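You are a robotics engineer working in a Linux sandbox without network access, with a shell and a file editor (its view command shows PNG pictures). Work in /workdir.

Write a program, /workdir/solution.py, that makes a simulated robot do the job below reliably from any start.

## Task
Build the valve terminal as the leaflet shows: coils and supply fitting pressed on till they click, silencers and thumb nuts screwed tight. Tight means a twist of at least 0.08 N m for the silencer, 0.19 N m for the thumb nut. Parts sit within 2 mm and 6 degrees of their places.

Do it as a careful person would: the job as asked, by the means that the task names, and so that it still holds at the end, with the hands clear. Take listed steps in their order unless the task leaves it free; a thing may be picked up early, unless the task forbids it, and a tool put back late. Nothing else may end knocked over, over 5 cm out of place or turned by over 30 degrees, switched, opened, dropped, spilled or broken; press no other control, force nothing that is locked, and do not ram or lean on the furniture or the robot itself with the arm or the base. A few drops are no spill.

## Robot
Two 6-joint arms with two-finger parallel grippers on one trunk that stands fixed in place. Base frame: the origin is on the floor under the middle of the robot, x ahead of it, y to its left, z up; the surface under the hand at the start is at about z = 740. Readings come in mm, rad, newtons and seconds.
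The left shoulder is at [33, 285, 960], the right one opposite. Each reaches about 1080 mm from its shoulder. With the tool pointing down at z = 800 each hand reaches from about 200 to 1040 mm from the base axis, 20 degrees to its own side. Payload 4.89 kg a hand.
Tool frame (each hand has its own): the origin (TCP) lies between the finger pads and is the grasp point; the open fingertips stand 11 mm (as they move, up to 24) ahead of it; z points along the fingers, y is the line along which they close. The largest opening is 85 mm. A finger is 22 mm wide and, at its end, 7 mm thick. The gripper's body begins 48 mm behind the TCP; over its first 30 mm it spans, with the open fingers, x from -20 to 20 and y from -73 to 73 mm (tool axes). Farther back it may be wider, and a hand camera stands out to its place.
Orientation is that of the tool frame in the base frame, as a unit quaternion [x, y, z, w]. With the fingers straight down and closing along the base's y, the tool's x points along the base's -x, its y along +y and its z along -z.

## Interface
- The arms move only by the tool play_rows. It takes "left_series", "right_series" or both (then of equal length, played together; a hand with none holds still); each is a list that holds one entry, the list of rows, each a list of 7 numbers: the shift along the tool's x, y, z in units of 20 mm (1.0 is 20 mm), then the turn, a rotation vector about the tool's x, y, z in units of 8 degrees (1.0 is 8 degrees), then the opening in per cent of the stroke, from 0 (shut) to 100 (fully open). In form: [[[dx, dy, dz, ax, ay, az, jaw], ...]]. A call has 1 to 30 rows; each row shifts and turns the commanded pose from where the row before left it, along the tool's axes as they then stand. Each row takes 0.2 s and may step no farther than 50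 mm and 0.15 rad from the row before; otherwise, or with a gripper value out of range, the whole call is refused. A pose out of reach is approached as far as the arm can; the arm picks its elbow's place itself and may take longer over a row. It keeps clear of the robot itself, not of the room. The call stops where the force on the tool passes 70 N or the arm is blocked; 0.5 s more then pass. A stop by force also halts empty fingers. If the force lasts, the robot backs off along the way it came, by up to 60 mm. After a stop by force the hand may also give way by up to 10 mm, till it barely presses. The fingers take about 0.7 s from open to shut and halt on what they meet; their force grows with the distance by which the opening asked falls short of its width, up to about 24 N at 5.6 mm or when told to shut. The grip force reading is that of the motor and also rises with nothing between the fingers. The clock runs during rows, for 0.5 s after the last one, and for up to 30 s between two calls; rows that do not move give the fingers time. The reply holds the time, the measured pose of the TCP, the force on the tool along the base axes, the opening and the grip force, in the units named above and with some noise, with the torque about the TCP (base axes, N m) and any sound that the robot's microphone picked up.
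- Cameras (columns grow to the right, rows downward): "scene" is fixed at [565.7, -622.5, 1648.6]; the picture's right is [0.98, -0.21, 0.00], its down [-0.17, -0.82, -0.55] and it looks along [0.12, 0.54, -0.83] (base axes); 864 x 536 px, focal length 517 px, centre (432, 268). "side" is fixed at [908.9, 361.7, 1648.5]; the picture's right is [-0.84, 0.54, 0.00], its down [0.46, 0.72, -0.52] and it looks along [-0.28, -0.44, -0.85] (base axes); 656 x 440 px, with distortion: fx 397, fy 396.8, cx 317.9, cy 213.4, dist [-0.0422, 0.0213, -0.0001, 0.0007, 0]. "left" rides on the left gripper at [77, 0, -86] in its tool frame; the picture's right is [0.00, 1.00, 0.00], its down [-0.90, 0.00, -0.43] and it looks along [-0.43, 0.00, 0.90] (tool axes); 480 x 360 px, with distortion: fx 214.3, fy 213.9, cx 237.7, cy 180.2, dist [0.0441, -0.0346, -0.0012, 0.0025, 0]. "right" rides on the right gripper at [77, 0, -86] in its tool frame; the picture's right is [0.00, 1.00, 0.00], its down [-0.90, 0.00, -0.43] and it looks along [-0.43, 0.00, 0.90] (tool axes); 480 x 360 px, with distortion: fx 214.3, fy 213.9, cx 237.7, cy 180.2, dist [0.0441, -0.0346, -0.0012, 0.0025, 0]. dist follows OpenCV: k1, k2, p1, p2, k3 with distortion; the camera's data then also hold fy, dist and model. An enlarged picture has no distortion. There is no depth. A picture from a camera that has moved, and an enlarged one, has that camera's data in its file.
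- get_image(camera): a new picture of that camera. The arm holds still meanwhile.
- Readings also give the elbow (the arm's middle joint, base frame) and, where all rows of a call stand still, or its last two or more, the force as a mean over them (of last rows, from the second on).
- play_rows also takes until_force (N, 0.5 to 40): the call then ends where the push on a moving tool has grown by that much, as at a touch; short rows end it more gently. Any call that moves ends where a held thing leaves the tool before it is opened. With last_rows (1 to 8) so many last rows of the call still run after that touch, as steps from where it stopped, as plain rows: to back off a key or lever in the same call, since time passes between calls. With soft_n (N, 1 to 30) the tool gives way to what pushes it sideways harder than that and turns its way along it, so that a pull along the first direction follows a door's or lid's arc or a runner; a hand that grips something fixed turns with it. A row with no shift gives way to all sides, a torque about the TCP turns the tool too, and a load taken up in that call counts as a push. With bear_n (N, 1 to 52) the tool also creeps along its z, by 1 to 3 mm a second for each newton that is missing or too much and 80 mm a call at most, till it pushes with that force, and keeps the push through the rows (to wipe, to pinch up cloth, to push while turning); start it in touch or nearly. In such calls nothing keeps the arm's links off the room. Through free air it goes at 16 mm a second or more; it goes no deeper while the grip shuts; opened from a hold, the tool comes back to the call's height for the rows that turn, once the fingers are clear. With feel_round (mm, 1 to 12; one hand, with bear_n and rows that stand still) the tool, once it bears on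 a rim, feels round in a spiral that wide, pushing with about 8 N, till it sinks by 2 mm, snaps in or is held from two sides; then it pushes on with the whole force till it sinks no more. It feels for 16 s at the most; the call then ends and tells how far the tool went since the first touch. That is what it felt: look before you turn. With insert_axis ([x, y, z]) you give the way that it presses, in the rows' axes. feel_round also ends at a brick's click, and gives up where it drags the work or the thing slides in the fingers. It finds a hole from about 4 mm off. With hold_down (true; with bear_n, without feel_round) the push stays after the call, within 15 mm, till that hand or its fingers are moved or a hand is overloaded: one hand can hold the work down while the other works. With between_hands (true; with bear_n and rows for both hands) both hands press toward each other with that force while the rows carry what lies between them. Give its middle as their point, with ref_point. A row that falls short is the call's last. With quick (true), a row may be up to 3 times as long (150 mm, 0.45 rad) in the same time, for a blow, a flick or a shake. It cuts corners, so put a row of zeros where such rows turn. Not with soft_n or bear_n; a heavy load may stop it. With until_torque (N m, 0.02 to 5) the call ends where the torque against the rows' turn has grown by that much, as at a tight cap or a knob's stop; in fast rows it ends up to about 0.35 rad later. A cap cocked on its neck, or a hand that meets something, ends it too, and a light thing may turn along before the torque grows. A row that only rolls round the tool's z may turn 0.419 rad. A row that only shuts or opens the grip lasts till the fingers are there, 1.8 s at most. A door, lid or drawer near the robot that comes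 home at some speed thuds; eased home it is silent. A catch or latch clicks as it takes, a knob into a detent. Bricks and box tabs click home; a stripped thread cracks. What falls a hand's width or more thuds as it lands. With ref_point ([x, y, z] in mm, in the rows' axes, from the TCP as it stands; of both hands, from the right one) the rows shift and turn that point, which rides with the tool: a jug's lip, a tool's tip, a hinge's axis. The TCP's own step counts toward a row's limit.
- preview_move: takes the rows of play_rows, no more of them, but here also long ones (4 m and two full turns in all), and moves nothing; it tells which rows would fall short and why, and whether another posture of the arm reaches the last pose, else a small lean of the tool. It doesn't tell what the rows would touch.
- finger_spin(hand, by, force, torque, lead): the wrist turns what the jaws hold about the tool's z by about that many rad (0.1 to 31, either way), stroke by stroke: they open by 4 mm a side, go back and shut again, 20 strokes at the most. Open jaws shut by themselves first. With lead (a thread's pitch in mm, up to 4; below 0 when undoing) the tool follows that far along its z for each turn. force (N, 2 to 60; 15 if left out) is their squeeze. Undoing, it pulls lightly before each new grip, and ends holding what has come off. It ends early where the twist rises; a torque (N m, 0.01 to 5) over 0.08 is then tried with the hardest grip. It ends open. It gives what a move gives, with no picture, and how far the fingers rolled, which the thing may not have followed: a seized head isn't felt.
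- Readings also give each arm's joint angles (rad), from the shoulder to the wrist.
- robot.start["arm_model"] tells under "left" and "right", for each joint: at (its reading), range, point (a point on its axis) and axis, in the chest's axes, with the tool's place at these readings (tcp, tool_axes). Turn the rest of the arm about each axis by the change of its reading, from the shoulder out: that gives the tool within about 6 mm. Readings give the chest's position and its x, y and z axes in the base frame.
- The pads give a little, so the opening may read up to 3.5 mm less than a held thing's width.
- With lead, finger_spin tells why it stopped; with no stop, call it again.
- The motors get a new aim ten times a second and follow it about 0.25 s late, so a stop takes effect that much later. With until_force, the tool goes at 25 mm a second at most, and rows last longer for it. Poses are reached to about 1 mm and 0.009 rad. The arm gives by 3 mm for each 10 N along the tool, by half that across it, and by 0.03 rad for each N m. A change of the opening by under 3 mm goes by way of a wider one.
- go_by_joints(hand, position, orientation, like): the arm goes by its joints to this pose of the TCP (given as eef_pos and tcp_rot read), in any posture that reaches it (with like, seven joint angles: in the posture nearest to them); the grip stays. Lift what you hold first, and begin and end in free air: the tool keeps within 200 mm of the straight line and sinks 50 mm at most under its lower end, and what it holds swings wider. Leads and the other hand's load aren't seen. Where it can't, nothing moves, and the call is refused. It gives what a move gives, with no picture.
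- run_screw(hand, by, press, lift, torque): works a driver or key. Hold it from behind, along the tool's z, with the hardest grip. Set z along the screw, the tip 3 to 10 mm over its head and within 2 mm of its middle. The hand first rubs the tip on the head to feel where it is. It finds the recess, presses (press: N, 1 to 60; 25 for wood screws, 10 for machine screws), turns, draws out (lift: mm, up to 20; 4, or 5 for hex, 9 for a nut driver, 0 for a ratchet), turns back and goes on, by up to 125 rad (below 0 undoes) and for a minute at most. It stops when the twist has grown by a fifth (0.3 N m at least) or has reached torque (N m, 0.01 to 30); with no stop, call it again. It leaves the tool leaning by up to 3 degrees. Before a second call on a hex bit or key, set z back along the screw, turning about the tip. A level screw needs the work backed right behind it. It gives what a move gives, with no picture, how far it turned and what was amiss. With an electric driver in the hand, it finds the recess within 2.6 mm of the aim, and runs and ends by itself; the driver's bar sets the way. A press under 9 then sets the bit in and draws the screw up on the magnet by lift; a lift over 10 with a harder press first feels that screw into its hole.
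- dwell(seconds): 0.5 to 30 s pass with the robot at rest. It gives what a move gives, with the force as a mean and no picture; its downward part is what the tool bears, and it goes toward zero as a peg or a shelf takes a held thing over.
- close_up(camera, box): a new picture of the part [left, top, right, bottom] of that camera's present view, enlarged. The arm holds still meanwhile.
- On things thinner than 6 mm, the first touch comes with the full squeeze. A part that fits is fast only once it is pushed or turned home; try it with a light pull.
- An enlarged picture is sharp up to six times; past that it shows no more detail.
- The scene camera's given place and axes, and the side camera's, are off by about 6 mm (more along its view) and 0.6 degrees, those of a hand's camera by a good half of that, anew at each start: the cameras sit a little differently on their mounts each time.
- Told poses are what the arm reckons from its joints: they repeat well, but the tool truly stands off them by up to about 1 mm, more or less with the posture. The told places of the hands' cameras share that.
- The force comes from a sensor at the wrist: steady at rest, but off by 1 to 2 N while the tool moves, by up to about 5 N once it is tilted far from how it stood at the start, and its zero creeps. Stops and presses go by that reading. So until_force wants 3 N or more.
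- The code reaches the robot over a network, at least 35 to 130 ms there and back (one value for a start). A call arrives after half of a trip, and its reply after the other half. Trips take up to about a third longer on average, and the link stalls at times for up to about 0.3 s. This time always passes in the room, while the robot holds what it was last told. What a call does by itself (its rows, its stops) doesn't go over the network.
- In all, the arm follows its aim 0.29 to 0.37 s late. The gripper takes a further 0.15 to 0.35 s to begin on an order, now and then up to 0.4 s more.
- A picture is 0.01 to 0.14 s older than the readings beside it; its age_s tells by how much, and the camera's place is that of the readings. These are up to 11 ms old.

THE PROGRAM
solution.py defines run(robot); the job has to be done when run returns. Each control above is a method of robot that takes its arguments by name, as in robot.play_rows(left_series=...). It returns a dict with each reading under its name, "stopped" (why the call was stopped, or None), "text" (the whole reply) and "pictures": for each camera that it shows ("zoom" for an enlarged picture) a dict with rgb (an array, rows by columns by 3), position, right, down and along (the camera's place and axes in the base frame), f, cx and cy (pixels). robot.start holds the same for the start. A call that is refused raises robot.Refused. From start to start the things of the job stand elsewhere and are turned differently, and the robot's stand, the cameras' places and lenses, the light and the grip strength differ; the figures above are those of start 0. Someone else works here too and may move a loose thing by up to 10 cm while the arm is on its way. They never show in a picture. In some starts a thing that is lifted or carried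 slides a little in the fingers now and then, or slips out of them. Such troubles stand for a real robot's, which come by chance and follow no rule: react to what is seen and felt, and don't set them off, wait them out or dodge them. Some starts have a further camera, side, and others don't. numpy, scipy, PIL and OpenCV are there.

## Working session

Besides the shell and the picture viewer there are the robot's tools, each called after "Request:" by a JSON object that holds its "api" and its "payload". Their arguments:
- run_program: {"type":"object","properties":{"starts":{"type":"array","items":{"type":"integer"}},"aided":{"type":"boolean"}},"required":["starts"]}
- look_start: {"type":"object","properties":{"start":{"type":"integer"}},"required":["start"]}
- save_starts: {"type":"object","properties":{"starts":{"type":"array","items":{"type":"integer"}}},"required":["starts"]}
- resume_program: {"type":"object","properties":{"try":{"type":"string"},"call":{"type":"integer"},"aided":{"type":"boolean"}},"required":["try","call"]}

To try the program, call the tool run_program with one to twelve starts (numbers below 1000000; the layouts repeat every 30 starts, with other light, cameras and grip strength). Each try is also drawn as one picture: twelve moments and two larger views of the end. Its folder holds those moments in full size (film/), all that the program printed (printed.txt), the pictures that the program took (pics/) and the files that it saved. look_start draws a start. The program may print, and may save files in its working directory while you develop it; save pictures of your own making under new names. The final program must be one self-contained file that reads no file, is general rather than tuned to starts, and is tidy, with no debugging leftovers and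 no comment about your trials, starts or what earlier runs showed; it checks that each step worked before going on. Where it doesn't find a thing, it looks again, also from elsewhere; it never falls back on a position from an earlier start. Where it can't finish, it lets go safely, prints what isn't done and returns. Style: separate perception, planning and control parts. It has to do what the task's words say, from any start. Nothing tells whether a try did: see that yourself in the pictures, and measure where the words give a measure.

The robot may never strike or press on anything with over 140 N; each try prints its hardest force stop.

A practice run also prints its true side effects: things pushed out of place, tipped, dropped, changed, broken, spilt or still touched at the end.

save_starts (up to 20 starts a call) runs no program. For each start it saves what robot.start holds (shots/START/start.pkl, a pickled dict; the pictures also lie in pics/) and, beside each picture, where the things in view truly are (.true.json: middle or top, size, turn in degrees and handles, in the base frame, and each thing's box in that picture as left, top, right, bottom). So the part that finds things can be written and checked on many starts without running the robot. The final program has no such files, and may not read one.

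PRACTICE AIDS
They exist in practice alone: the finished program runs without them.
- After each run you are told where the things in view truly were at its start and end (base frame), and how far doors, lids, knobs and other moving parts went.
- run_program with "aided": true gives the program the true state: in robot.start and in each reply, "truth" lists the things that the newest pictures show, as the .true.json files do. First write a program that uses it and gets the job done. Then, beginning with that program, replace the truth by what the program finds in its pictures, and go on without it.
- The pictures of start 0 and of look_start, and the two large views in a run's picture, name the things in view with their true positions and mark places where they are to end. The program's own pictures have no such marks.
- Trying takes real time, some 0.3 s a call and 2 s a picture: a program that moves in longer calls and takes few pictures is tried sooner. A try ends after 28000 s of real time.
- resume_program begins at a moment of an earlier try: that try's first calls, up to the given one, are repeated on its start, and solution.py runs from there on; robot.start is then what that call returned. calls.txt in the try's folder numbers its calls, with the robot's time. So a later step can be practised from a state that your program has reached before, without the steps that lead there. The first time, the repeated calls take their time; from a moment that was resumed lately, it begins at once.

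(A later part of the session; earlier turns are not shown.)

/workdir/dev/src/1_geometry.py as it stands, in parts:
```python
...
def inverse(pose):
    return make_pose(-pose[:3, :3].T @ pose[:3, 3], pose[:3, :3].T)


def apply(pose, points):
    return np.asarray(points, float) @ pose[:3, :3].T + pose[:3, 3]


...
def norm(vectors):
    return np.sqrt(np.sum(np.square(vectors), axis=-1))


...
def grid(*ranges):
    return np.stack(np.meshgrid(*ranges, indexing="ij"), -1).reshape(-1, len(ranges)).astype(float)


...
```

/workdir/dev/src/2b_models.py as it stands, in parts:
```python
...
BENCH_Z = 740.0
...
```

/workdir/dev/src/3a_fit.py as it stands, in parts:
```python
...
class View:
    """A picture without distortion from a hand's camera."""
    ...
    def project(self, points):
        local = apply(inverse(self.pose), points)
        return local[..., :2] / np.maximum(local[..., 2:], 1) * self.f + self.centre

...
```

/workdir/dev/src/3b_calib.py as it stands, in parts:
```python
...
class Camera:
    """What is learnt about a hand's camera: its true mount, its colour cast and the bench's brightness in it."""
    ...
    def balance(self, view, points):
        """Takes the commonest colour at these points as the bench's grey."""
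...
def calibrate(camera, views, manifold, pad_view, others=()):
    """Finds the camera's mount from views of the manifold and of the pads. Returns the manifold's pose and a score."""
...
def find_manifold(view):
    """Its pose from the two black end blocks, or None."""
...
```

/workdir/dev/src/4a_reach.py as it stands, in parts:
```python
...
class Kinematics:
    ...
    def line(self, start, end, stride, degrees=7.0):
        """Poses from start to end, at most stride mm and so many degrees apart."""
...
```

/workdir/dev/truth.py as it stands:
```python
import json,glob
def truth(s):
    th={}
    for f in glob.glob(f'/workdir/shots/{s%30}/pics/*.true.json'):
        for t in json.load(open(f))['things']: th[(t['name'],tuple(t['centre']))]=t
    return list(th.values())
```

Request:
{"api": "run_program", "payload": {"starts": [33,40,41,42,43,47,48,49,52,53,56,57], "aided": true}}

```text
start 33: the program ran to its end; ended at 76 s after 54 calls; force stops 0; side effects: none; picture: runs/008_start33/film.png
truly, at the start (base frame, mm): seal plate middle [731.0, 199.0, 742.0], turned -68.0 degrees; blue valve middle [782.0, 106.0, 760.0], turned 89.0 degrees; seal plate middle [598.0, 224.0, 742.0], turned -93.0 degrees; red valve middle [880.0, 301.0, 760.0], turned -124.0 degrees; seal plate middle [601.0, 158.0, 744.0], turned -96.0 degrees; gold valve middle [884.0, -26.0, 760.0], turned -45.0 degrees; seal plate middle [761.0, 148.0, 742.0], turned -89.0 degrees; blue valve middle [875.0, 202.0, 760.0], turned -137.0 degrees; clamp bar middle [636.0, -103.0, 754.0], turned -88.0 degrees; solenoid coil middle [899.0, -266.0, 754.0], turned 8.0 degrees; solenoid coil middle [891.0, -134.0, 754.0], turned -51.0 degrees; solenoid coil middle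 [844.0, -370.0, 754.0], turned 77.0 degrees; solenoid coil middle [837.0, -425.0, 754.0], turned 99.0 degrees; silencer middle [871.0, -194.0, 761.0], turned -116.0 degrees; thumb nut middle [739.0, -379.0, 747.0], turned 3.0 degrees; silencer middle [850.0, -283.0, 761.0], turned 148.0 degrees
truly, at the end (base frame, mm): seal plate middle [731.0, 199.0, 742.0], turned -68.0 degrees; blue valve middle [782.0, 106.0, 760.0], turned 89.0 degrees; seal plate middle [598.0, 224.0, 742.0], turned -93.0 degrees; red valve middle [880.0, 301.0, 760.0], turned -124.0 degrees; seal plate middle [601.0, 158.0, 744.0], turned -96.0 degrees; gold valve middle [884.0, -26.0, 760.0], turned -45.0 degrees; seal plate middle [761.0, 148.0, 742.0], turned -89.0 degrees; blue valve middle [875.0, 202.0, 760.0], turned -137.0 degrees; clamp bar middle [636.0, -103.0, 754.0], turned -88.0 degrees; solenoid coil middle [899.0, -266.0, 754.0], turned 8.0 degrees; solenoid coil middle [891.0, -134.0, 754.0], turned -51.0 degrees; solenoid coil middle [844.0, -370.0, 754.0], turned 77.0 degrees; solenoid coil middle [837.0, -425.0, 754.0], turned 99.0 degrees; silencer middle [871.0, -194.0, 761.0], turned -116.0 degrees; thumb nut middle [739.0, -379.0, 747.0], turned 3.0 degrees; silencer middle [850.0, -283.0, 761.0], turned 148.0 degrees
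[ 773.1 -104.5  763. ] 0.88
[ 772.5 -105.   763.6] 0.89

start 40: the program ran to its end; ended at 80 s after 55 calls; force stops 0; side effects: none; picture: runs/008_start40/film.png
truly, at the start (base frame, mm): seal plate middle [548.0, 320.0, 749.0], turned -90.0 degrees; blue valve middle [760.0, 17.0, 760.0], turned -12.0 degrees; seal plate middle [556.0, 248.0, 753.0], turned -88.0 degrees; red valve middle [661.0, 264.0, 760.0], turned -142.0 degrees; seal plate middle [529.0, 181.0, 753.0], turned -90.0 degrees; gold valve middle [625.0, 143.0, 760.0], turned 173.0 degrees; seal plate middle [511.0, 116.0, 742.0], turned -99.0 degrees; blue valve middle [477.0, 305.0, 760.0], turned 177.0 degrees; clamp bar middle [505.0, -64.0, 750.0], turned -99.0 degrees; solenoid coil middle [563.0, -148.0, 754.0], turned 96.0 degrees; solenoid coil middle [829.0, -432.0, 754.0], turned -131.0 degrees; solenoid coil middle [727.0, -229.0, 754.0], turned 34.0 degrees; solenoid coil middle [790.0, -312.0, 754.0], turned 24.0 degrees; silencer middle [727.0, -362.0, 761.0], turned 89.0 degrees; thumb nut middle [638.0, -260.0, 747.0], turned 8.0 degrees; silencer middle [691.0, -334.0, 761.0], turned 82.0 degrees
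truly, at the end (base frame, mm): seal plate middle [548.0, 320.0, 749.0], turned -90.0 degrees; blue valve middle [760.0, 17.0, 760.0], turned -12.0 degrees; seal plate middle [556.0, 248.0, 753.0], turned -88.0 degrees; red valve middle [661.0, 264.0, 760.0], turned -142.0 degrees; seal plate middle [529.0, 181.0, 753.0], turned -90.0 degrees; gold valve middle [625.0, 143.0, 760.0], turned 173.0 degrees; seal plate middle [511.0, 116.0, 742.0], turned -99.0 degrees; blue valve middle [477.0, 305.0, 760.0], turned 177.0 degrees; clamp bar middle [505.0, -64.0, 750.0], turned -99.0 degrees; solenoid coil middle [563.0, -148.0, 754.0], turned 96.0 degrees; solenoid coil middle [829.0, -432.0, 754.0], turned -131.0 degrees; solenoid coil middle [727.0, -229.0, 754.0], turned 34.0 degrees; solenoid coil middle [790.0, -312.0, 754.0], turned 24.0 degrees; silencer middle [727.0, -362.0, 761.0], turned 89.0 degrees; thumb nut middle [638.0, -260.0, 747.0], turned 8.0 degrees; silencer middle [691.0, -334.0, 761.0], turned 82.0 degrees
[671.8 -55.6 763.5] 0.87
[671.8 -55.7 763.7] 0.84

start 41: the program ran to its end; ended at 81 s after 55 calls; force stops 0; side effects: none; picture: runs/008_start41/film.png
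truly, at the start (base frame, mm): seal plate middle [637.0, 384.0, 742.0], turned -71.0 degrees; blue valve middle [792.0, 334.0, 760.0], turned -177.0 degrees; seal plate middle [526.0, 423.0, 752.0], turned -89.0 degrees; red valve middle [692.0, 491.0, 760.0], turned 156.0 degrees; seal plate middle [579.0, 247.0, 742.0], turned -62.0 degrees; gold valve middle [582.0, 140.0, 760.0], turned 166.0 degrees; seal plate middle [527.0, 303.0, 752.0], turned -88.0 degrees; blue valve middle [871.0, 409.0, 760.0], turned -8.0 degrees; clamp bar middle [533.0, 95.0, 754.0], turned -90.0 degrees; solenoid coil middle [588.0, 4.0, 754.0], turned 177.0 degrees; solenoid coil middle [676.0, -237.0, 754.0], turned -109.0 degrees; solenoid coil middle [657.0, -130.0, 754.0], turned -124.0 degrees; solenoid coil middle [781.0, -32.0, 754.0], turned -138.0 degrees; silencer middle [588.0, -107.0, 761.0], turned -170.0 degrees; thumb nut middle [578.0, 56.0, 747.0], turned -165.0 degrees; silencer middle [567.0, -267.0, 761.0], turned 17.0 degrees
truly, at the end (base frame, mm): seal plate middle [637.0, 384.0, 742.0], turned -71.0 degrees; blue valve middle [792.0, 334.0, 760.0], turned -177.0 degrees; seal plate middle [526.0, 423.0, 752.0], turned -89.0 degrees; red valve middle [692.0, 491.0, 760.0], turned 156.0 degrees; seal plate middle [579.0, 247.0, 742.0], turned -62.0 degrees; gold valve middle [582.0, 140.0, 760.0], turned 166.0 degrees; seal plate middle [527.0, 303.0, 752.0], turned -88.0 degrees; blue valve middle [871.0, 409.0, 760.0], turned -8.0 degrees; clamp bar middle [533.0, 95.0, 754.0], turned -90.0 degrees; solenoid coil middle [588.0, 4.0, 754.0], turned 177.0 degrees; solenoid coil middle [676.0, -237.0, 754.0], turned -109.0 degrees; solenoid coil middle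 [657.0, -130.0, 754.0], turned -124.0 degrees; solenoid coil middle [781.0, -32.0, 754.0], turned -138.0 degrees; silencer middle [588.0, -107.0, 761.0], turned -170.0 degrees; thumb nut middle [578.0, 56.0, 747.0], turned -165.0 degrees; silencer middle [567.0, -267.0, 761.0], turned 17.0 degrees
[672.1  95.4 763.3] 0.87
[672.1  95.3 763.8] 0.88

start 42: the program ran to its end; ended at 77 s after 55 calls; force stops 0; side effects: none; picture: runs/008_start42/film.png
truly, at the start (base frame, mm): seal plate middle [796.0, 351.0, 742.0], turned -109.0 degrees; blue valve middle [917.0, 95.0, 760.0], turned 174.0 degrees; seal plate middle [703.0, 394.0, 753.0], turned -106.0 degrees; red valve middle [855.0, 416.0, 760.0], turned -71.0 degrees; seal plate middle [805.0, 297.0, 742.0], turned -91.0 degrees; gold valve middle [768.0, 201.0, 760.0], turned -7.0 degrees; seal plate middle [682.0, 211.0, 744.0], turned -71.0 degrees; blue valve middle [971.0, 378.0, 760.0], turned -82.0 degrees; clamp bar middle [661.0, 34.0, 750.0], turned -101.0 degrees; solenoid coil middle [862.0, -204.0, 754.0], turned 177.0 degrees; solenoid coil middle [688.0, -108.0, 754.0], turned -78.0 degrees; solenoid coil middle [936.0, -69.0, 754.0], turned -73.0 degrees; solenoid coil middle [741.0, -36.0, 754.0], turned 29.0 degrees; silencer middle [631.0, -180.0, 761.0], turned 86.0 degrees; thumb nut middle [736.0, -255.0, 747.0], turned -58.0 degrees; silencer middle [745.0, -144.0, 761.0], turned 127.0 degrees
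truly, at the end (base frame, mm): seal plate middle [796.0, 351.0, 742.0], turned -109.0 degrees; blue valve middle [917.0, 95.0, 760.0], turned 174.0 degrees; seal plate middle [703.0, 394.0, 753.0], turned -106.0 degrees; red valve middle [855.0, 416.0, 760.0], turned -71.0 degrees; seal plate middle [805.0, 297.0, 742.0], turned -91.0 degrees; gold valve middle [768.0, 201.0, 760.0], turned -7.0 degrees; seal plate middle [682.0, 211.0, 744.0], turned -71.0 degrees; blue valve middle [971.0, 378.0, 760.0], turned -82.0 degrees; clamp bar middle [661.0, 34.0, 750.0], turned -101.0 degrees; solenoid coil middle [862.0, -204.0, 754.0], turned 177.0 degrees; solenoid coil middle [688.0, -108.0, 754.0], turned -78.0 degrees; solenoid coil middle [936.0, -69.0, 754.0], turned -73.0 degrees; solenoid coil middle [741.0, -36.0, 754.0], turned 29.0 degrees; silencer middle [631.0, -180.0, 761.0], turned 86.0 degrees; thumb nut middle [736.0, -255.0, 747.0], turned -58.0 degrees; silencer middle [745.0, -144.0, 761.0], turned 127.0 degrees
[823.4  44.1 763.9] 0.85
[822.2  44.7 763.5] 0.88

start 43: the program ran to its end; ended at 79 s after 55 calls; force stops 0; side effects: none; picture: runs/008_start43/film.png
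truly, at the start (base frame, mm): seal plate middle [726.0, 287.0, 742.0], turned -104.0 degrees; blue valve middle [876.0, -42.0, 760.0], turned -135.0 degrees; seal plate middle [645.0, 323.0, 753.0], turned -100.0 degrees; red valve middle [744.0, 377.0, 760.0], turned -103.0 degrees; seal plate middle [695.0, 241.0, 744.0], turned -96.0 degrees; gold valve middle [831.0, 234.0, 760.0], turned -29.0 degrees; seal plate middle [627.0, 141.0, 742.0], turned -99.0 degrees; blue valve middle [702.0, 108.0, 760.0], turned 4.0 degrees; clamp bar middle [605.0, -17.0, 743.0], turned -91.0 degrees; solenoid coil middle [994.0, -269.0, 754.0], turned 45.0 degrees; solenoid coil middle [889.0, -289.0, 754.0], turned 5.0 degrees; solenoid coil middle [751.0, -247.0, 754.0], turned -114.0 degrees; solenoid coil middle [696.0, -80.0, 754.0], turned -120.0 degrees; silencer middle [805.0, -275.0, 761.0], turned -107.0 degrees; thumb nut middle [592.0, -240.0, 747.0], turned -103.0 degrees; silencer middle [670.0, 7.0, 761.0], turned -179.0 degrees
truly, at the end (base frame, mm): seal plate middle [726.0, 287.0, 742.0], turned -104.0 degrees; blue valve middle [876.0, -42.0, 760.0], turned -135.0 degrees; seal plate middle [645.0, 323.0, 753.0], turned -100.0 degrees; red valve middle [744.0, 377.0, 760.0], turned -103.0 degrees; seal plate middle [695.0, 241.0, 744.0], turned -96.0 degrees; gold valve middle [831.0, 234.0, 760.0], turned -29.0 degrees; seal plate middle [627.0, 141.0, 742.0], turned -99.0 degrees; blue valve middle [702.0, 108.0, 760.0], turned 4.0 degrees; clamp bar middle [605.0, -17.0, 743.0], turned -91.0 degrees; solenoid coil middle [994.0, -269.0, 754.0], turned 45.0 degrees; solenoid coil middle [889.0, -289.0, 754.0], turned 5.0 degrees; solenoid coil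 middle [751.0, -247.0, 754.0], turned -114.0 degrees; solenoid coil middle [696.0, -80.0, 754.0], turned -120.0 degrees; silencer middle [805.0, -275.0, 761.0], turned -107.0 degrees; thumb nut middle [592.0, -240.0, 747.0], turned -103.0 degrees; silencer middle [670.0, 7.0, 761.0], turned -179.0 degrees
[771.9  -6.6 764.3] 0.88
[771.4  -6.7 763.8] 0.87

start 47: the program ran to its end; ended at 73 s after 55 calls; force stops 0; side effects: none; picture: runs/008_start47/film.png
truly, at the start (base frame, mm): seal plate middle [639.0, 440.0, 753.0], turned -92.0 degrees; blue valve middle [766.0, 449.0, 760.0], turned -152.0 degrees; seal plate middle [656.0, 402.0, 753.0], turned -93.0 degrees; red valve middle [867.0, 308.0, 760.0], turned 76.0 degrees; seal plate middle [752.0, 340.0, 742.0], turned -67.0 degrees; gold valve middle [896.0, 200.0, 760.0], turned 11.0 degrees; seal plate middle [606.0, 255.0, 742.0], turned -77.0 degrees; blue valve middle [1002.0, 480.0, 760.0], turned -112.0 degrees; clamp bar middle [658.0, 110.0, 754.0], turned -95.0 degrees; solenoid coil middle [912.0, -234.0, 754.0], turned 4.0 degrees; solenoid coil middle [696.0, -197.0, 754.0], turned -56.0 degrees; solenoid coil middle [884.0, -160.0, 754.0], turned 120.0 degrees; solenoid coil middle [698.0, -93.0, 754.0], turned -101.0 degrees; silencer middle [848.0, -117.0, 761.0], turned 167.0 degrees; thumb nut middle [877.0, 67.0, 747.0], turned -29.0 degrees; silencer middle [680.0, -49.0, 761.0], turned -11.0 degrees
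truly, at the end (base frame, mm): seal plate middle [639.0, 440.0, 753.0], turned -92.0 degrees; blue valve middle [766.0, 449.0, 760.0], turned -152.0 degrees; seal plate middle [656.0, 402.0, 753.0], turned -93.0 degrees; red valve middle [867.0, 308.0, 760.0], turned 76.0 degrees; seal plate middle [752.0, 340.0, 742.0], turned -67.0 degrees; gold valve middle [896.0, 200.0, 760.0], turned 11.0 degrees; seal plate middle [606.0, 255.0, 742.0], turned -77.0 degrees; blue valve middle [1002.0, 480.0, 760.0], turned -112.0 degrees; clamp bar middle [658.0, 110.0, 754.0], turned -95.0 degrees; solenoid coil middle [912.0, -234.0, 754.0], turned 4.0 degrees; solenoid coil middle [696.0, -197.0, 754.0], turned -56.0 degrees; solenoid coil middle [884.0, -160.0, 754.0], turned 120.0 degrees; solenoid coil middle [698.0, -93.0, 754.0], turned -101.0 degrees; silencer middle [848.0, -117.0, 761.0], turned 167.0 degrees; thumb nut middle [877.0, 67.0, 747.0], turned -29.0 degrees; silencer middle [680.0, -49.0, 761.0], turned -11.0 degrees
[771.5  94.  764.2] 0.89
[771.6  93.6 763.7] 0.88

start 48: the program ran to its end; ended at 80 s after 55 calls; force stops 0; side effects: none; picture: runs/008_start48/film.png
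truly, at the start (base frame, mm): seal plate middle [535.0, 378.0, 742.0], turned -86.0 degrees; blue valve middle [478.0, 83.0, 760.0], turned -156.0 degrees; seal plate middle [554.0, 310.0, 753.0], turned -85.0 degrees; red valve middle [654.0, 207.0, 760.0], turned 116.0 degrees; seal plate middle [526.0, 261.0, 752.0], turned -85.0 degrees; gold valve middle [817.0, 323.0, 760.0], turned 95.0 degrees; seal plate middle [570.0, 113.0, 742.0], turned -114.0 degrees; blue valve middle [656.0, 324.0, 760.0], turned -91.0 degrees; clamp bar middle [572.0, -81.0, 748.0], turned -73.0 degrees; solenoid coil middle [611.0, -258.0, 754.0], turned 158.0 degrees; solenoid coil middle [796.0, -309.0, 754.0], turned -84.0 degrees; solenoid coil middle [493.0, -99.0, 754.0], turned 175.0 degrees; solenoid coil middle [680.0, -270.0, 754.0], turned 31.0 degrees; silencer middle [646.0, -175.0, 748.0], turned -91.0 degrees; thumb nut middle [677.0, -328.0, 747.0], turned 35.0 degrees; silencer middle [746.0, -115.0, 761.0], turned -76.0 degrees
truly, at the end (base frame, mm): seal plate middle [535.0, 378.0, 742.0], turned -86.0 degrees; blue valve middle [478.0, 83.0, 760.0], turned -156.0 degrees; seal plate middle [554.0, 310.0, 753.0], turned -85.0 degrees; red valve middle [654.0, 207.0, 760.0], turned 116.0 degrees; seal plate middle [526.0, 261.0, 752.0], turned -85.0 degrees; gold valve middle [817.0, 323.0, 760.0], turned 95.0 degrees; seal plate middle [570.0, 113.0, 742.0], turned -114.0 degrees; blue valve middle [656.0, 324.0, 760.0], turned -91.0 degrees; clamp bar middle [572.0, -81.0, 748.0], turned -73.0 degrees; solenoid coil middle [611.0, -258.0, 754.0], turned 158.0 degrees; solenoid coil middle [796.0, -309.0, 754.0], turned -84.0 degrees; solenoid coil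 middle [493.0, -99.0, 754.0], turned 175.0 degrees; solenoid coil middle [680.0, -270.0, 754.0], turned 31.0 degrees; silencer middle [646.0, -175.0, 748.0], turned -91.0 degrees; thumb nut middle [677.0, -328.0, 747.0], turned 35.0 degrees; silencer middle [746.0, -115.0, 761.0], turned -76.0 degrees
[671.   -5.  763.2] 0.87
[671.   -4.6 762.6] 0.85

start 49: the program crashed; ended at 4 s after 3 calls; force stops 0; side effects: none; picture: runs/008_start49/film.png
truly, at the start (base frame, mm): seal plate middle [670.0, 422.0, 748.0], turned -81.0 degrees; blue valve middle [742.0, 119.0, 760.0], turned -157.0 degrees; seal plate middle [793.0, 349.0, 742.0], turned -87.0 degrees; red valve middle [800.0, 419.0, 760.0], turned -64.0 degrees; seal plate middle [672.0, 319.0, 751.0], turned -85.0 degrees; gold valve middle [874.0, 230.0, 760.0], turned -109.0 degrees; seal plate middle [695.0, 245.0, 753.0], turned -80.0 degrees; blue valve middle [964.0, 352.0, 760.0], turned -125.0 degrees; clamp bar middle [679.0, 30.0, 754.0], turned -92.0 degrees; solenoid coil middle [726.0, -327.0, 754.0], turned -16.0 degrees; solenoid coil middle [855.0, -309.0, 754.0], turned 175.0 degrees; solenoid coil middle [633.0, -80.0, 754.0], turned 119.0 degrees; solenoid coil middle [1031.0, -289.0, 754.0], turned 66.0 degrees; silencer middle [731.0, -82.0, 761.0], turned -116.0 degrees; thumb nut middle [875.0, -167.0, 747.0], turned -18.0 degrees; silencer middle [940.0, -219.0, 761.0], turned -63.0 degrees
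truly, at the end (base frame, mm): seal plate middle [670.0, 422.0, 748.0], turned -81.0 degrees; blue valve middle [742.0, 119.0, 760.0], turned -157.0 degrees; seal plate middle [793.0, 349.0, 742.0], turned -87.0 degrees; red valve middle [800.0, 419.0, 760.0], turned -64.0 degrees; seal plate middle [672.0, 319.0, 751.0], turned -85.0 degrees; gold valve middle [874.0, 230.0, 760.0], turned -109.0 degrees; seal plate middle [695.0, 245.0, 753.0], turned -80.0 degrees; blue valve middle [964.0, 352.0, 760.0], turned -125.0 degrees; clamp bar middle [679.0, 30.0, 754.0], turned -92.0 degrees; solenoid coil middle [726.0, -327.0, 754.0], turned -16.0 degrees; solenoid coil middle [855.0, -309.0, 754.0], turned 175.0 degrees; solenoid coil middle [633.0, -80.0, 754.0], turned 119.0 degrees; solenoid coil middle [1031.0, -289.0, 754.0], turned 66.0 degrees; silencer middle [731.0, -82.0, 761.0], turned -116.0 degrees; thumb nut middle [875.0, -167.0, 747.0], turned -18.0 degrees; silencer middle [940.0, -219.0, 761.0], turned -63.0 degrees
Traceback (most recent call last):
  File "solution.py", line 736, in run
    a.go(shift(M[0,3]+20,M[1,3],1060)@pointing_down(0,28))
               ~^^^^^
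TypeError: 'NoneType' object is not subscriptable

start 52: the program ran to its end; ended at 79 s after 55 calls; force stops 0; side effects: none; picture: runs/008_start52/film.png
truly, at the start (base frame, mm): seal plate middle [621.0, 302.0, 752.0], turned -95.0 degrees; blue valve middle [702.0, 190.0, 760.0], turned 35.0 degrees; seal plate middle [578.0, 263.0, 752.0], turned -90.0 degrees; red valve middle [761.0, 341.0, 760.0], turned -178.0 degrees; seal plate middle [637.0, 96.0, 742.0], turned -66.0 degrees; gold valve middle [532.0, 41.0, 760.0], turned -164.0 degrees; seal plate middle [599.0, 172.0, 753.0], turned -94.0 degrees; blue valve middle [786.0, 210.0, 760.0], turned 168.0 degrees; clamp bar middle [643.0, -97.0, 743.0], turned -93.0 degrees; solenoid coil middle [687.0, -399.0, 754.0], turned -13.0 degrees; solenoid coil middle [869.0, -41.0, 754.0], turned 149.0 degrees; solenoid coil middle [675.0, -308.0, 754.0], turned -71.0 degrees; solenoid coil middle [772.0, -327.0, 754.0], turned -20.0 degrees; silencer middle [667.0, -236.0, 761.0], turned 70.0 degrees; thumb nut middle [839.0, -285.0, 747.0], turned -95.0 degrees; silencer middle [828.0, -198.0, 761.0], turned -165.0 degrees
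truly, at the end (base frame, mm): seal plate middle [621.0, 302.0, 752.0], turned -95.0 degrees; blue valve middle [702.0, 190.0, 760.0], turned 35.0 degrees; seal plate middle [578.0, 263.0, 752.0], turned -90.0 degrees; red valve middle [761.0, 341.0, 760.0], turned -178.0 degrees; seal plate middle [637.0, 96.0, 742.0], turned -66.0 degrees; gold valve middle [532.0, 41.0, 760.0], turned -164.0 degrees; seal plate middle [599.0, 172.0, 753.0], turned -94.0 degrees; blue valve middle [786.0, 210.0, 760.0], turned 168.0 degrees; clamp bar middle [643.0, -97.0, 743.0], turned -93.0 degrees; solenoid coil middle [687.0, -399.0, 754.0], turned -13.0 degrees; solenoid coil middle [869.0, -41.0, 754.0], turned 149.0 degrees; solenoid coil middle [675.0, -308.0, 754.0], turned -71.0 degrees; solenoid coil middle [772.0, -327.0, 754.0], turned -20.0 degrees; silencer middle [667.0, -236.0, 761.0], turned 70.0 degrees; thumb nut middle [839.0, -285.0, 747.0], turned -95.0 degrees; silencer middle [828.0, -198.0, 761.0], turned -165.0 degrees
[722.5 -56.4 763.6] 0.87
[722.4 -55.7 763.3] 0.87

start 53: the program ran to its end; ended at 76 s after 55 calls; force stops 0; side effects: none; picture: runs/008_start53/film.png
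truly, at the start (base frame, mm): seal plate middle [832.0, 460.0, 742.0], turned -101.0 degrees; blue valve middle [640.0, 405.0, 760.0], turned -4.0 degrees; seal plate middle [793.0, 378.0, 742.0], turned -128.0 degrees; red valve middle [924.0, 256.0, 760.0], turned 152.0 degrees; seal plate middle [707.0, 237.0, 742.0], turned -97.0 degrees; gold valve middle [625.0, 225.0, 760.0], turned 161.0 degrees; seal plate middle [690.0, 302.0, 753.0], turned -88.0 degrees; blue valve middle [939.0, 56.0, 760.0], turned 7.0 degrees; clamp bar middle [748.0, 18.0, 743.0], turned -85.0 degrees; solenoid coil middle [1061.0, -159.0, 754.0], turned 151.0 degrees; solenoid coil middle [888.0, -26.0, 754.0], turned 76.0 degrees; solenoid coil middle [650.0, -142.0, 754.0], turned -15.0 degrees; solenoid coil middle [777.0, -181.0, 754.0], turned 22.0 degrees; silencer middle [852.0, -284.0, 761.0], turned 157.0 degrees; thumb nut middle [914.0, -127.0, 747.0], turned 27.0 degrees; silencer middle [726.0, -162.0, 761.0], turned 30.0 degrees
truly, at the end (base frame, mm): seal plate middle [832.0, 460.0, 742.0], turned -101.0 degrees; blue valve middle [640.0, 405.0, 760.0], turned -4.0 degrees; seal plate middle [793.0, 378.0, 742.0], turned -128.0 degrees; red valve middle [924.0, 256.0, 760.0], turned 152.0 degrees; seal plate middle [707.0, 237.0, 742.0], turned -97.0 degrees; gold valve middle [625.0, 225.0, 760.0], turned 161.0 degrees; seal plate middle [690.0, 302.0, 753.0], turned -88.0 degrees; blue valve middle [939.0, 56.0, 760.0], turned 7.0 degrees; clamp bar middle [748.0, 18.0, 743.0], turned -85.0 degrees; solenoid coil middle [1061.0, -159.0, 754.0], turned 151.0 degrees; solenoid coil middle [888.0, -26.0, 754.0], turned 76.0 degrees; solenoid coil middle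 [650.0, -142.0, 754.0], turned -15.0 degrees; solenoid coil middle [777.0, -181.0, 754.0], turned 22.0 degrees; silencer middle [852.0, -284.0, 761.0], turned 157.0 degrees; thumb nut middle [914.0, -127.0, 747.0], turned 27.0 degrees; silencer middle [726.0, -162.0, 761.0], turned 30.0 degrees
[822.8  95.4 763.5] 0.89
[821.9  94.1 763.4] 0.88

start 56: the program ran to its end; ended at 85 s after 55 calls; force stops 0; side effects: none; picture: runs/008_start56/film.png
truly, at the start (base frame, mm): seal plate middle [696.0, 397.0, 753.0], turned -94.0 degrees; blue valve middle [956.0, 192.0, 760.0], turned 163.0 degrees; seal plate middle [647.0, 332.0, 742.0], turned -88.0 degrees; red valve middle [1004.0, 304.0, 760.0], turned -60.0 degrees; seal plate middle [698.0, 295.0, 753.0], turned -90.0 degrees; gold valve middle [822.0, 296.0, 760.0], turned 95.0 degrees; seal plate middle [699.0, 210.0, 742.0], turned -83.0 degrees; blue valve middle [800.0, 397.0, 760.0], turned -83.0 degrees; clamp bar middle [680.0, 59.0, 754.0], turned -91.0 degrees; solenoid coil middle [913.0, -327.0, 754.0], turned -169.0 degrees; solenoid coil middle [746.0, -66.0, 754.0], turned -149.0 degrees; solenoid coil middle [851.0, -200.0, 754.0], turned -56.0 degrees; solenoid coil middle [814.0, -308.0, 754.0], turned 69.0 degrees; silencer middle [724.0, -123.0, 761.0], turned -111.0 degrees; thumb nut middle [747.0, 69.0, 747.0], turned -119.0 degrees; silencer middle [732.0, -269.0, 761.0], turned 148.0 degrees
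truly, at the end (base frame, mm): seal plate middle [696.0, 397.0, 753.0], turned -94.0 degrees; blue valve middle [956.0, 192.0, 760.0], turned 163.0 degrees; seal plate middle [647.0, 332.0, 742.0], turned -88.0 degrees; red valve middle [1004.0, 304.0, 760.0], turned -60.0 degrees; seal plate middle [698.0, 295.0, 753.0], turned -90.0 degrees; gold valve middle [822.0, 296.0, 760.0], turned 95.0 degrees; seal plate middle [699.0, 210.0, 742.0], turned -83.0 degrees; blue valve middle [800.0, 397.0, 760.0], turned -83.0 degrees; clamp bar middle [680.0, 59.0, 754.0], turned -91.0 degrees; solenoid coil middle [913.0, -327.0, 754.0], turned -169.0 degrees; solenoid coil middle [746.0, -66.0, 754.0], turned -149.0 degrees; solenoid coil middle [851.0, -200.0, 754.0], turned -56.0 degrees; solenoid coil middle [814.0, -308.0, 754.0], turned 69.0 degrees; silencer middle [724.0, -123.0, 761.0], turned -111.0 degrees; thumb nut middle [747.0, 69.0, 747.0], turned -119.0 degrees; silencer middle [732.0, -269.0, 761.0], turned 148.0 degrees
[821.5  46.6 763.3] 0.88
[822.6  44.6 764.7] 0.89

start 57: the program ran to its end; ended at 78 s after 54 calls; force stops 0; side effects: none; picture: runs/008_start57/film.png
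truly, at the start (base frame, mm): seal plate middle [751.0, 355.0, 742.0], turned -115.0 degrees; blue valve middle [939.0, 308.0, 760.0], turned -162.0 degrees; seal plate middle [693.0, 289.0, 753.0], turned -83.0 degrees; red valve middle [986.0, 65.0, 760.0], turned 168.0 degrees; seal plate middle [649.0, 241.0, 744.0], turned -102.0 degrees; gold valve middle [996.0, 369.0, 760.0], turned -3.0 degrees; seal plate middle [677.0, 147.0, 742.0], turned -108.0 degrees; blue valve middle [823.0, 241.0, 760.0], turned -37.0 degrees; clamp bar middle [714.0, -18.0, 750.0], turned -72.0 degrees; solenoid coil middle [739.0, -196.0, 754.0], turned -94.0 degrees; solenoid coil middle [824.0, -242.0, 754.0], turned -81.0 degrees; solenoid coil middle [779.0, -312.0, 754.0], turned 114.0 degrees; solenoid coil middle [908.0, 12.0, 754.0], turned -158.0 degrees; silencer middle [781.0, -382.0, 761.0], turned 89.0 degrees; thumb nut middle [720.0, -313.0, 747.0], turned -174.0 degrees; silencer middle [909.0, -121.0, 761.0], turned 11.0 degrees
truly, at the end (base frame, mm): seal plate middle [751.0, 355.0, 742.0], turned -115.0 degrees; blue valve middle [939.0, 308.0, 760.0], turned -162.0 degrees; seal plate middle [693.0, 289.0, 753.0], turned -83.0 degrees; red valve middle [986.0, 65.0, 760.0], turned 168.0 degrees; seal plate middle [649.0, 241.0, 744.0], turned -102.0 degrees; gold valve middle [996.0, 369.0, 760.0], turned -3.0 degrees; seal plate middle [677.0, 147.0, 742.0], turned -108.0 degrees; blue valve middle [823.0, 241.0, 760.0], turned -37.0 degrees; clamp bar middle [714.0, -18.0, 750.0], turned -72.0 degrees; solenoid coil middle [739.0, -196.0, 754.0], turned -94.0 degrees; solenoid coil middle [824.0, -242.0, 754.0], turned -81.0 degrees; solenoid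 coil middle [779.0, -312.0, 754.0], turned 114.0 degrees; solenoid coil middle [908.0, 12.0, 754.0], turned -158.0 degrees; silencer middle [781.0, -382.0, 761.0], turned 89.0 degrees; thumb nut middle [720.0, -313.0, 747.0], turned -174.0 degrees; silencer middle [909.0, -121.0, 761.0], turned 11.0 degrees
[823.1  -4.7 763.5] 0.88
[822.8  -5.1 764. ] 0.9
```

```bash
cd /workdir; cat > dev/data.py <<'E'
import sys,glob,pickle,os,types
import numpy as np, cv2
sys.path.insert(0,'/workdir/dev')
def source(parts='*'):
    return ''.join(open(f).read() for f in sorted(glob.glob('/workdir/dev/src/*.py')))
open('/tmp/S.py','w').write(source()); sys.path.insert(0,'/tmp')
import S
from S import *
from truth import truth
np.set_printoptions(precision=2,suppress=True,linewidth=160)
def mkview(d,cam):
    v=View.__new__(View); v.rgb=d['rgb']; v.f=d['f']; v.centre=d['centre']; v.size=np.array(v.rgb.shape[1::-1]); v.tool=d['tool']; v.opening=d['opening']; v.camera=cam; return v
def runs():
    r={}
    for f in sorted(glob.glob('/workdir/runs/*/views.pkl')): r[int(f.split('start')[1].split('/')[0])]=os.path.dirname(f)
    return r
def load(s):
    p=runs()[s]; raw=pickle.load(open(p+'/views.pkl','rb')); cams={h:Camera() for h in('left','right')}
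    V=[(h,t,mkview(d,cams[h])) for h,t,d in raw]
    if not os.path.exists(p+'/cal.pkl'):
        cal={}
        for h in cams:
            top=[v for a,t,v in V if a==h and t=='top'][0]
            cams[h].balance(top,grid(np.arange(580,921,10),np.arange(-280,281,10),[BENCH_Z])); M=find_manifold(top)
            M2,sc=calibrate(cams[h],[v for a,t,v in V if a==h and t=='calib'],M,[v for a,t,v in V if a==h and t=='pads'][0])
            cal[h]=(M2,cams[h].mount,cams[h].tint,cams[h].level)
        pickle.dump(cal,open(p+'/cal.pkl','wb'))
    cal=pickle.load(open(p+'/cal.pkl','rb'))
    for h in cams: _,cams[h].mount,cams[h].tint,cams[h].level=cal[h]
    return V,{h:cal[h][0] for h in cal}
def ortho(views,Ms,z,xr,yr,res=1.0):
    xs=np.arange(xr[1],xr[0],-res); ys=np.arange(yr[1],yr[0],-res)
    P=grid(xs,ys,[z]); best=np.full(len(P),1e9); out=np.zeros((len(P),3),np.float32)
    for h,v in views:
        W=apply(Ms[h],P); px=v.project(W); ok=((px>1)&(px<v.size-2)).all(1)
        c=cv2.remap(np.float32(v.rgb)/v.grey,np.float32(px).reshape(len(xs),len(ys),2),None,cv2.INTER_CUBIC).reshape(-1,3)
        d=norm(W-v.eye); k=ok&(d<best); out[k]=c[k]; best[k]=d[k]
    return out.reshape(len(xs),len(ys),3)
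def u8(im): return np.ascontiguousarray(np.uint8(np.clip(im*150,0,255))[:,:,::-1])
E
cat > /tmp/o.py <<'E'
import sys; sys.path.insert(0,'/workdir/dev')
from data import *
ims=[]
for s in runs():
    V,M=load(s)
    ims.append(u8(ortho([(h,v) for h,t,v in V if t=='survey'],M,-13,(-270,300),(-620,560),0.7)))
med=np.uint8(np.median(ims,0))
for x in range(-250,301,50):
    r=int((300-x)/.7); cv2.line(med,(0,r),(12,r),(0,0,255)); cv2.putText(med,str(x),(14,r+4),0,.4,(0,0,255))
for y in range(-600,561,50):
    c=int((560-y)/.7); cv2.line(med,(c,0),(c,12),(0,0,255)); cv2.putText(med,str(y),(c-12,24),0,.4,(0,0,255))
cv2.imwrite('/workdir/v/a.png',med)
E
python /tmp/o.py
```

```text
(no output)
```

View /workdir/v/a.png

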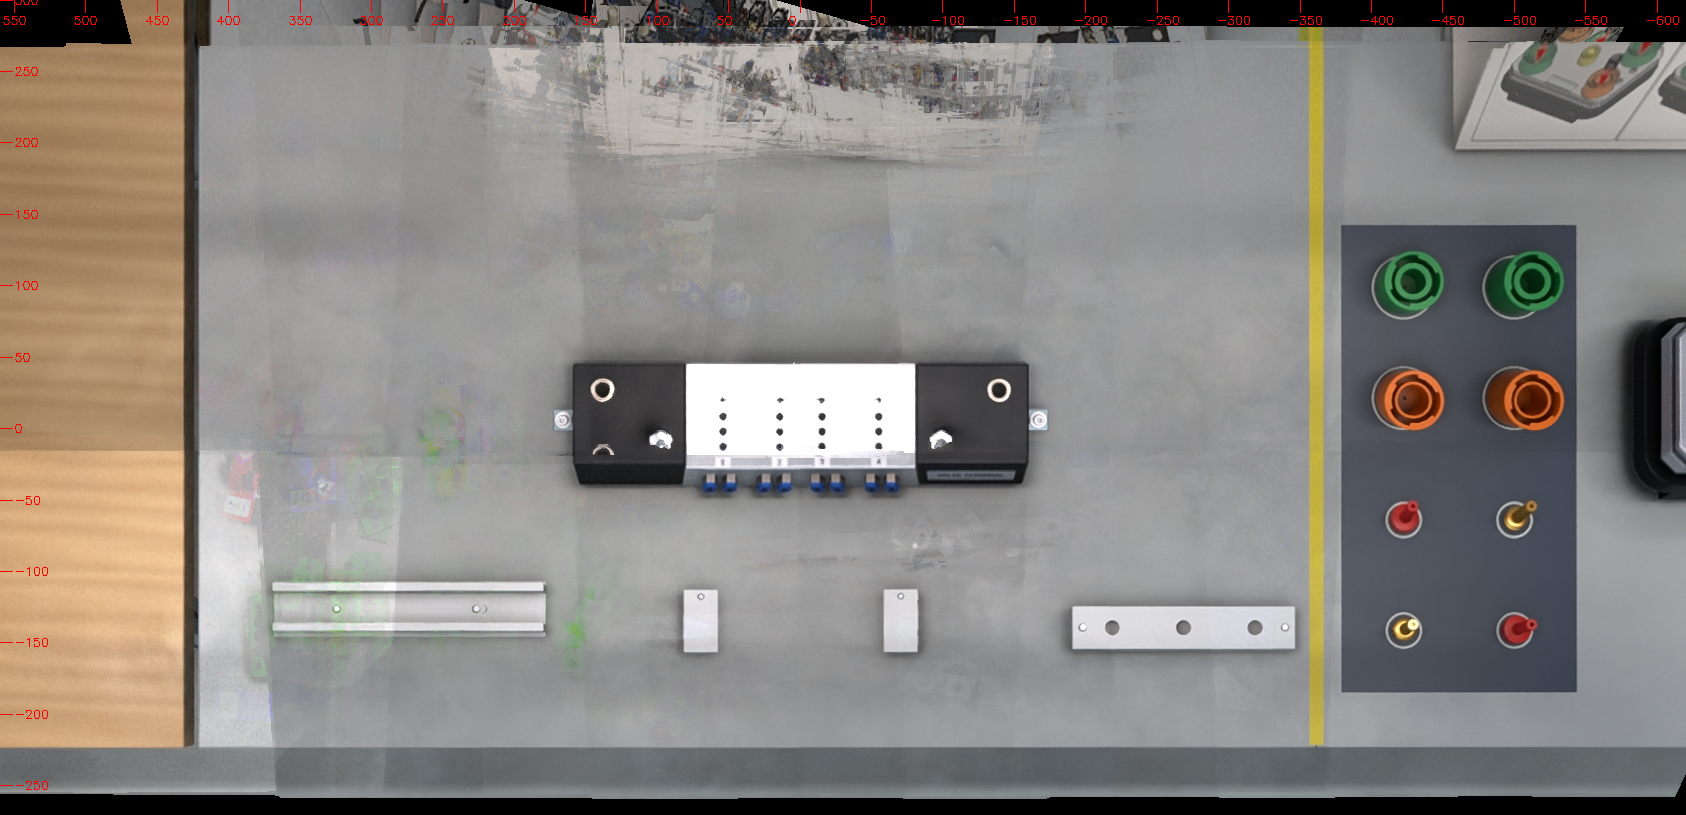

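```bash
cd /workdir; cat dev/dims.py | sed -n 25,77p; cat > /tmp/o.py <<'E'
import sys; sys.path.insert(0,'/workdir/dev')
from data import *
V,M=load(41)
vs=[(h,v) for h,t,v in V if t in('survey',) and h=='right']
ims=[u8(ortho([hv],M,-24,(-190,150),(-560,-330),0.6)) for hv in (vs[0],vs[2],vs[4],vs[6])]
for im in ims:
    for x in range(-150,151,50):
        r=int((150-x)/.6); cv2.line(im,(0,r),(12,r),(0,0,255)); cv2.putText(im,str(x),(14,r+4),0,.4,(0,0,255))
    for y in range(-550,-330,50):
        c=int((-330-y)/.6); cv2.line(im,(c,0),(c,12),(0,0,255)); cv2.putText(im,str(y),(c-12,24),0,.4,(0,0,255))
for h,v in (vs[0],vs[2],vs[4],vs[6]): print(apply(inverse(M[h]),v.eye))
cv2.imwrite('/workdir/v/a.png',np.hstack(ims))
ims=[]
for s in runs():
    V,M=load(s); v=[v for h,t,v in V if t=='leaflet'][0]
    im=np.ascontiguousarray(v.rgb[::-1,::-1,::-1][:356,:480]); cv2.putText(im,str(s),(5,15),0,.6,(0,0,255)); ims.append(im)
cv2.imwrite('/workdir/v/b.png',np.vstack([np.hstack(ims[i:i+4]) for i in (0,4,8)]))
E
python /tmp/o.py
```

```text
    cv2.imwrite(f,np.vstack([np.hstack(ims[i:i+cols]) for i in range(0,len(ims),cols)]),[cv2.IMWRITE_JPEG_QUALITY,90])
def manifold(d):
    s=[box((d['x0'],d['x1']),d['ya'],(-24,0),METAL)]
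    for g in (1,-1):
        s+=bevelled(box((d['x0b'],d['x1b']),tuple(sorted((g*d['ya'],g*d['yb']))),(-24,d['zb']),BLACK),1.0)
        s+=[cylinder(d['sx'],g*d['sy'],d['rr'],on_top(d['zr']),METAL),cylinder(d['sx'],g*d['sy'],d['rh'],on_top(d['zr'],2),BLACK)]
        s+=[cylinder(d['px'],g*d['py'],6.5,(6,34),BLACK),cylinder(d['px'],g*d['py'],d['pr'],(34,d['pz']-1.5),METAL),cylinder(d['px'],g*d['py'],d['pr2'],(d['pz']-1.5,d['pz']),METAL)]
    s+=[cylinder(d['fx'],d['fy'],d['rr'],on_top(d['zr']),METAL),cylinder(d['fx'],d['fy'],d['rf'],on_top(d['zr'],2),BLACK)]
    for i in (-1.5,-.5,.5,1.5):
        for j in (-1,0,1): s.append(cylinder(j*d['dd'],i*d['pitch'],d['dr'],on_top(0),BLACK))
        for j in (-1,1): s+=[cylinder(j*d['pin'],i*d['pitch'],d['pinr'],(0,d['pinz']-1.3),HOLE),cylinder(j*d['pin'],i*d['pitch'],d['pinr2'],(d['pinz']-1.3,d['pinz']),HOLE)]
    return Body(s,4)
MD=dict(x0=-34.5,x1=45.5,x0b=-34.5,x1b=45.5,ya=82,yb=157,zb=6,zr=6.4,sx=27.5,sy=137,rr=7.5,rh=5,rf=5,px=-2.3,py=100.3,pr=3,pr2=2,pz=52.5,fx=-16.4,fy=137,dd=10,pitch=38,dr=2.5,pin=21,pinr=2,pinr2=1.3,pinz=10)
def bundle(jobs,cams,reaches=(2,1.2,.8,.6,.5),fixcam=False):
    # jobs: list of dict(make,d,pose,views,free,fix)
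    for reach in reaches:
        obs=[];n=6*len(cams)
        for J in jobs:
            b=J['make'](J['d']); keys=[k for k in J['d'] if k not in J.get('fix',())]; J['keys']=keys; J['o']=n; n+=6+len(keys)
            bs=[J['make']({**J['d'],k:J['d'][k]+.01}) for k in keys]
            for v in J['views']:
                o=visible_outline(v,b,J['pose'])
                if len(o.points)<10: continue
                m=match_edges(v,o,J['pose'],reach); P=o.points
                rel=(P[:,None]-b.middles)/b.halves; a=np.abs(rel)
                r=norm(rel[...,:2]); on=np.where(b.round,(np.abs(r-1)<1e-6)&(a[...,2]<1+1e-6),((np.abs(a-1)<1e-6).sum(2)>=2)&(a<1+1e-6).all(2))
                own=on.argmax(1); rl=rel[np.arange(len(P)),own]
                D=np.stack([(x.middles[own]+rl*x.halves[own]-P)/.01 for x in bs],-1) if bs else np.zeros((len(P),3,0))
                obs.append((J,v,m,D))
        m0=[c.mount for c in cams]
        def res(x):
            for i,c in enumerate(cams): c.mount=moved(m0[i],x[6*i:6*i+6]*[1,1,1,.005,.005,.005])
            out=[x*.3, x[:6*len(cams)]*(1e3 if fixcam else 0)]
            for J in jobs: out.append(x[J['o']:J['o']+6]*(1-np.array(J.get('free',[1]*6)))*1e3)
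            for J,v,m,D in obs:
                o=J['o'];e=misfit(v,m._replace(points=m.points+D@x[o+6:o+6+D.shape[2]]),moved(J['pose'],x[o:o+6]*[1,1,1,.01,.01,.01]))
                c=max(.6,.25*reach*m.scale); out.append(m.strength*np.sign(e)*c*np.sqrt(np.log1p((e/c)**2)))
            return np.concatenate(out)
        s=least_squares(res,np.zeros(n),max_nfev=8); x=s.x; r=res(x)
        for J in jobs:
            o=J['o'];J['pose']=moved(J['pose'],x[o:o+6]*[1,1,1,.01,.01,.01])
            for k,dx in zip(J['keys'],x[o+6:]): J['d'][k]+=dx
    print('rms',r.std())
    for c in cams: print('cam',step_between(CAMERA_MOUNT,c.mount)*[1,1,1,57.3,57.3,57.3])
    for J in jobs: print(J['make'].__name__,step_between(np.eye(4),J['pose'])*[1,1,1,57.3,57.3,57.3],{k:round(float(v),2) for k,v in J['d'].items()})
if __name__=='__main__':
    F=sorted(glob.glob('runs/004_start0/pics/*zoom.png')); c=Cam(); c.tint=np.array([.98,1.03,.99])
    V=[load(f,c) for f in F[9:21]]
    J=dict(make=manifold,d=dict(MD),pose=shift(722.5,-105.3,764.1),views=V)
    t=time.time();bundle([J],[c]);print(time.time()-t)
    sheet([draw(v,[(manifold(J['d']),J['pose'])]) for v in V],4,'v/a.jpg')
    for v in V:
        p,s=fit(manifold(J['d']),J['pose'],[v],(5,5,5,1e-4,1e-4,1e-2),(1,.6)); print(step_between(J['pose'],p)*[1,1,1,57.3,57.3,57.3],round(s,2))
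[-196.56 -109.23  305.46]
[-196.34 -330.54  304.36]
[  43.96 -329.78  304.66]
[  42.04 -108.88  305.16]
```

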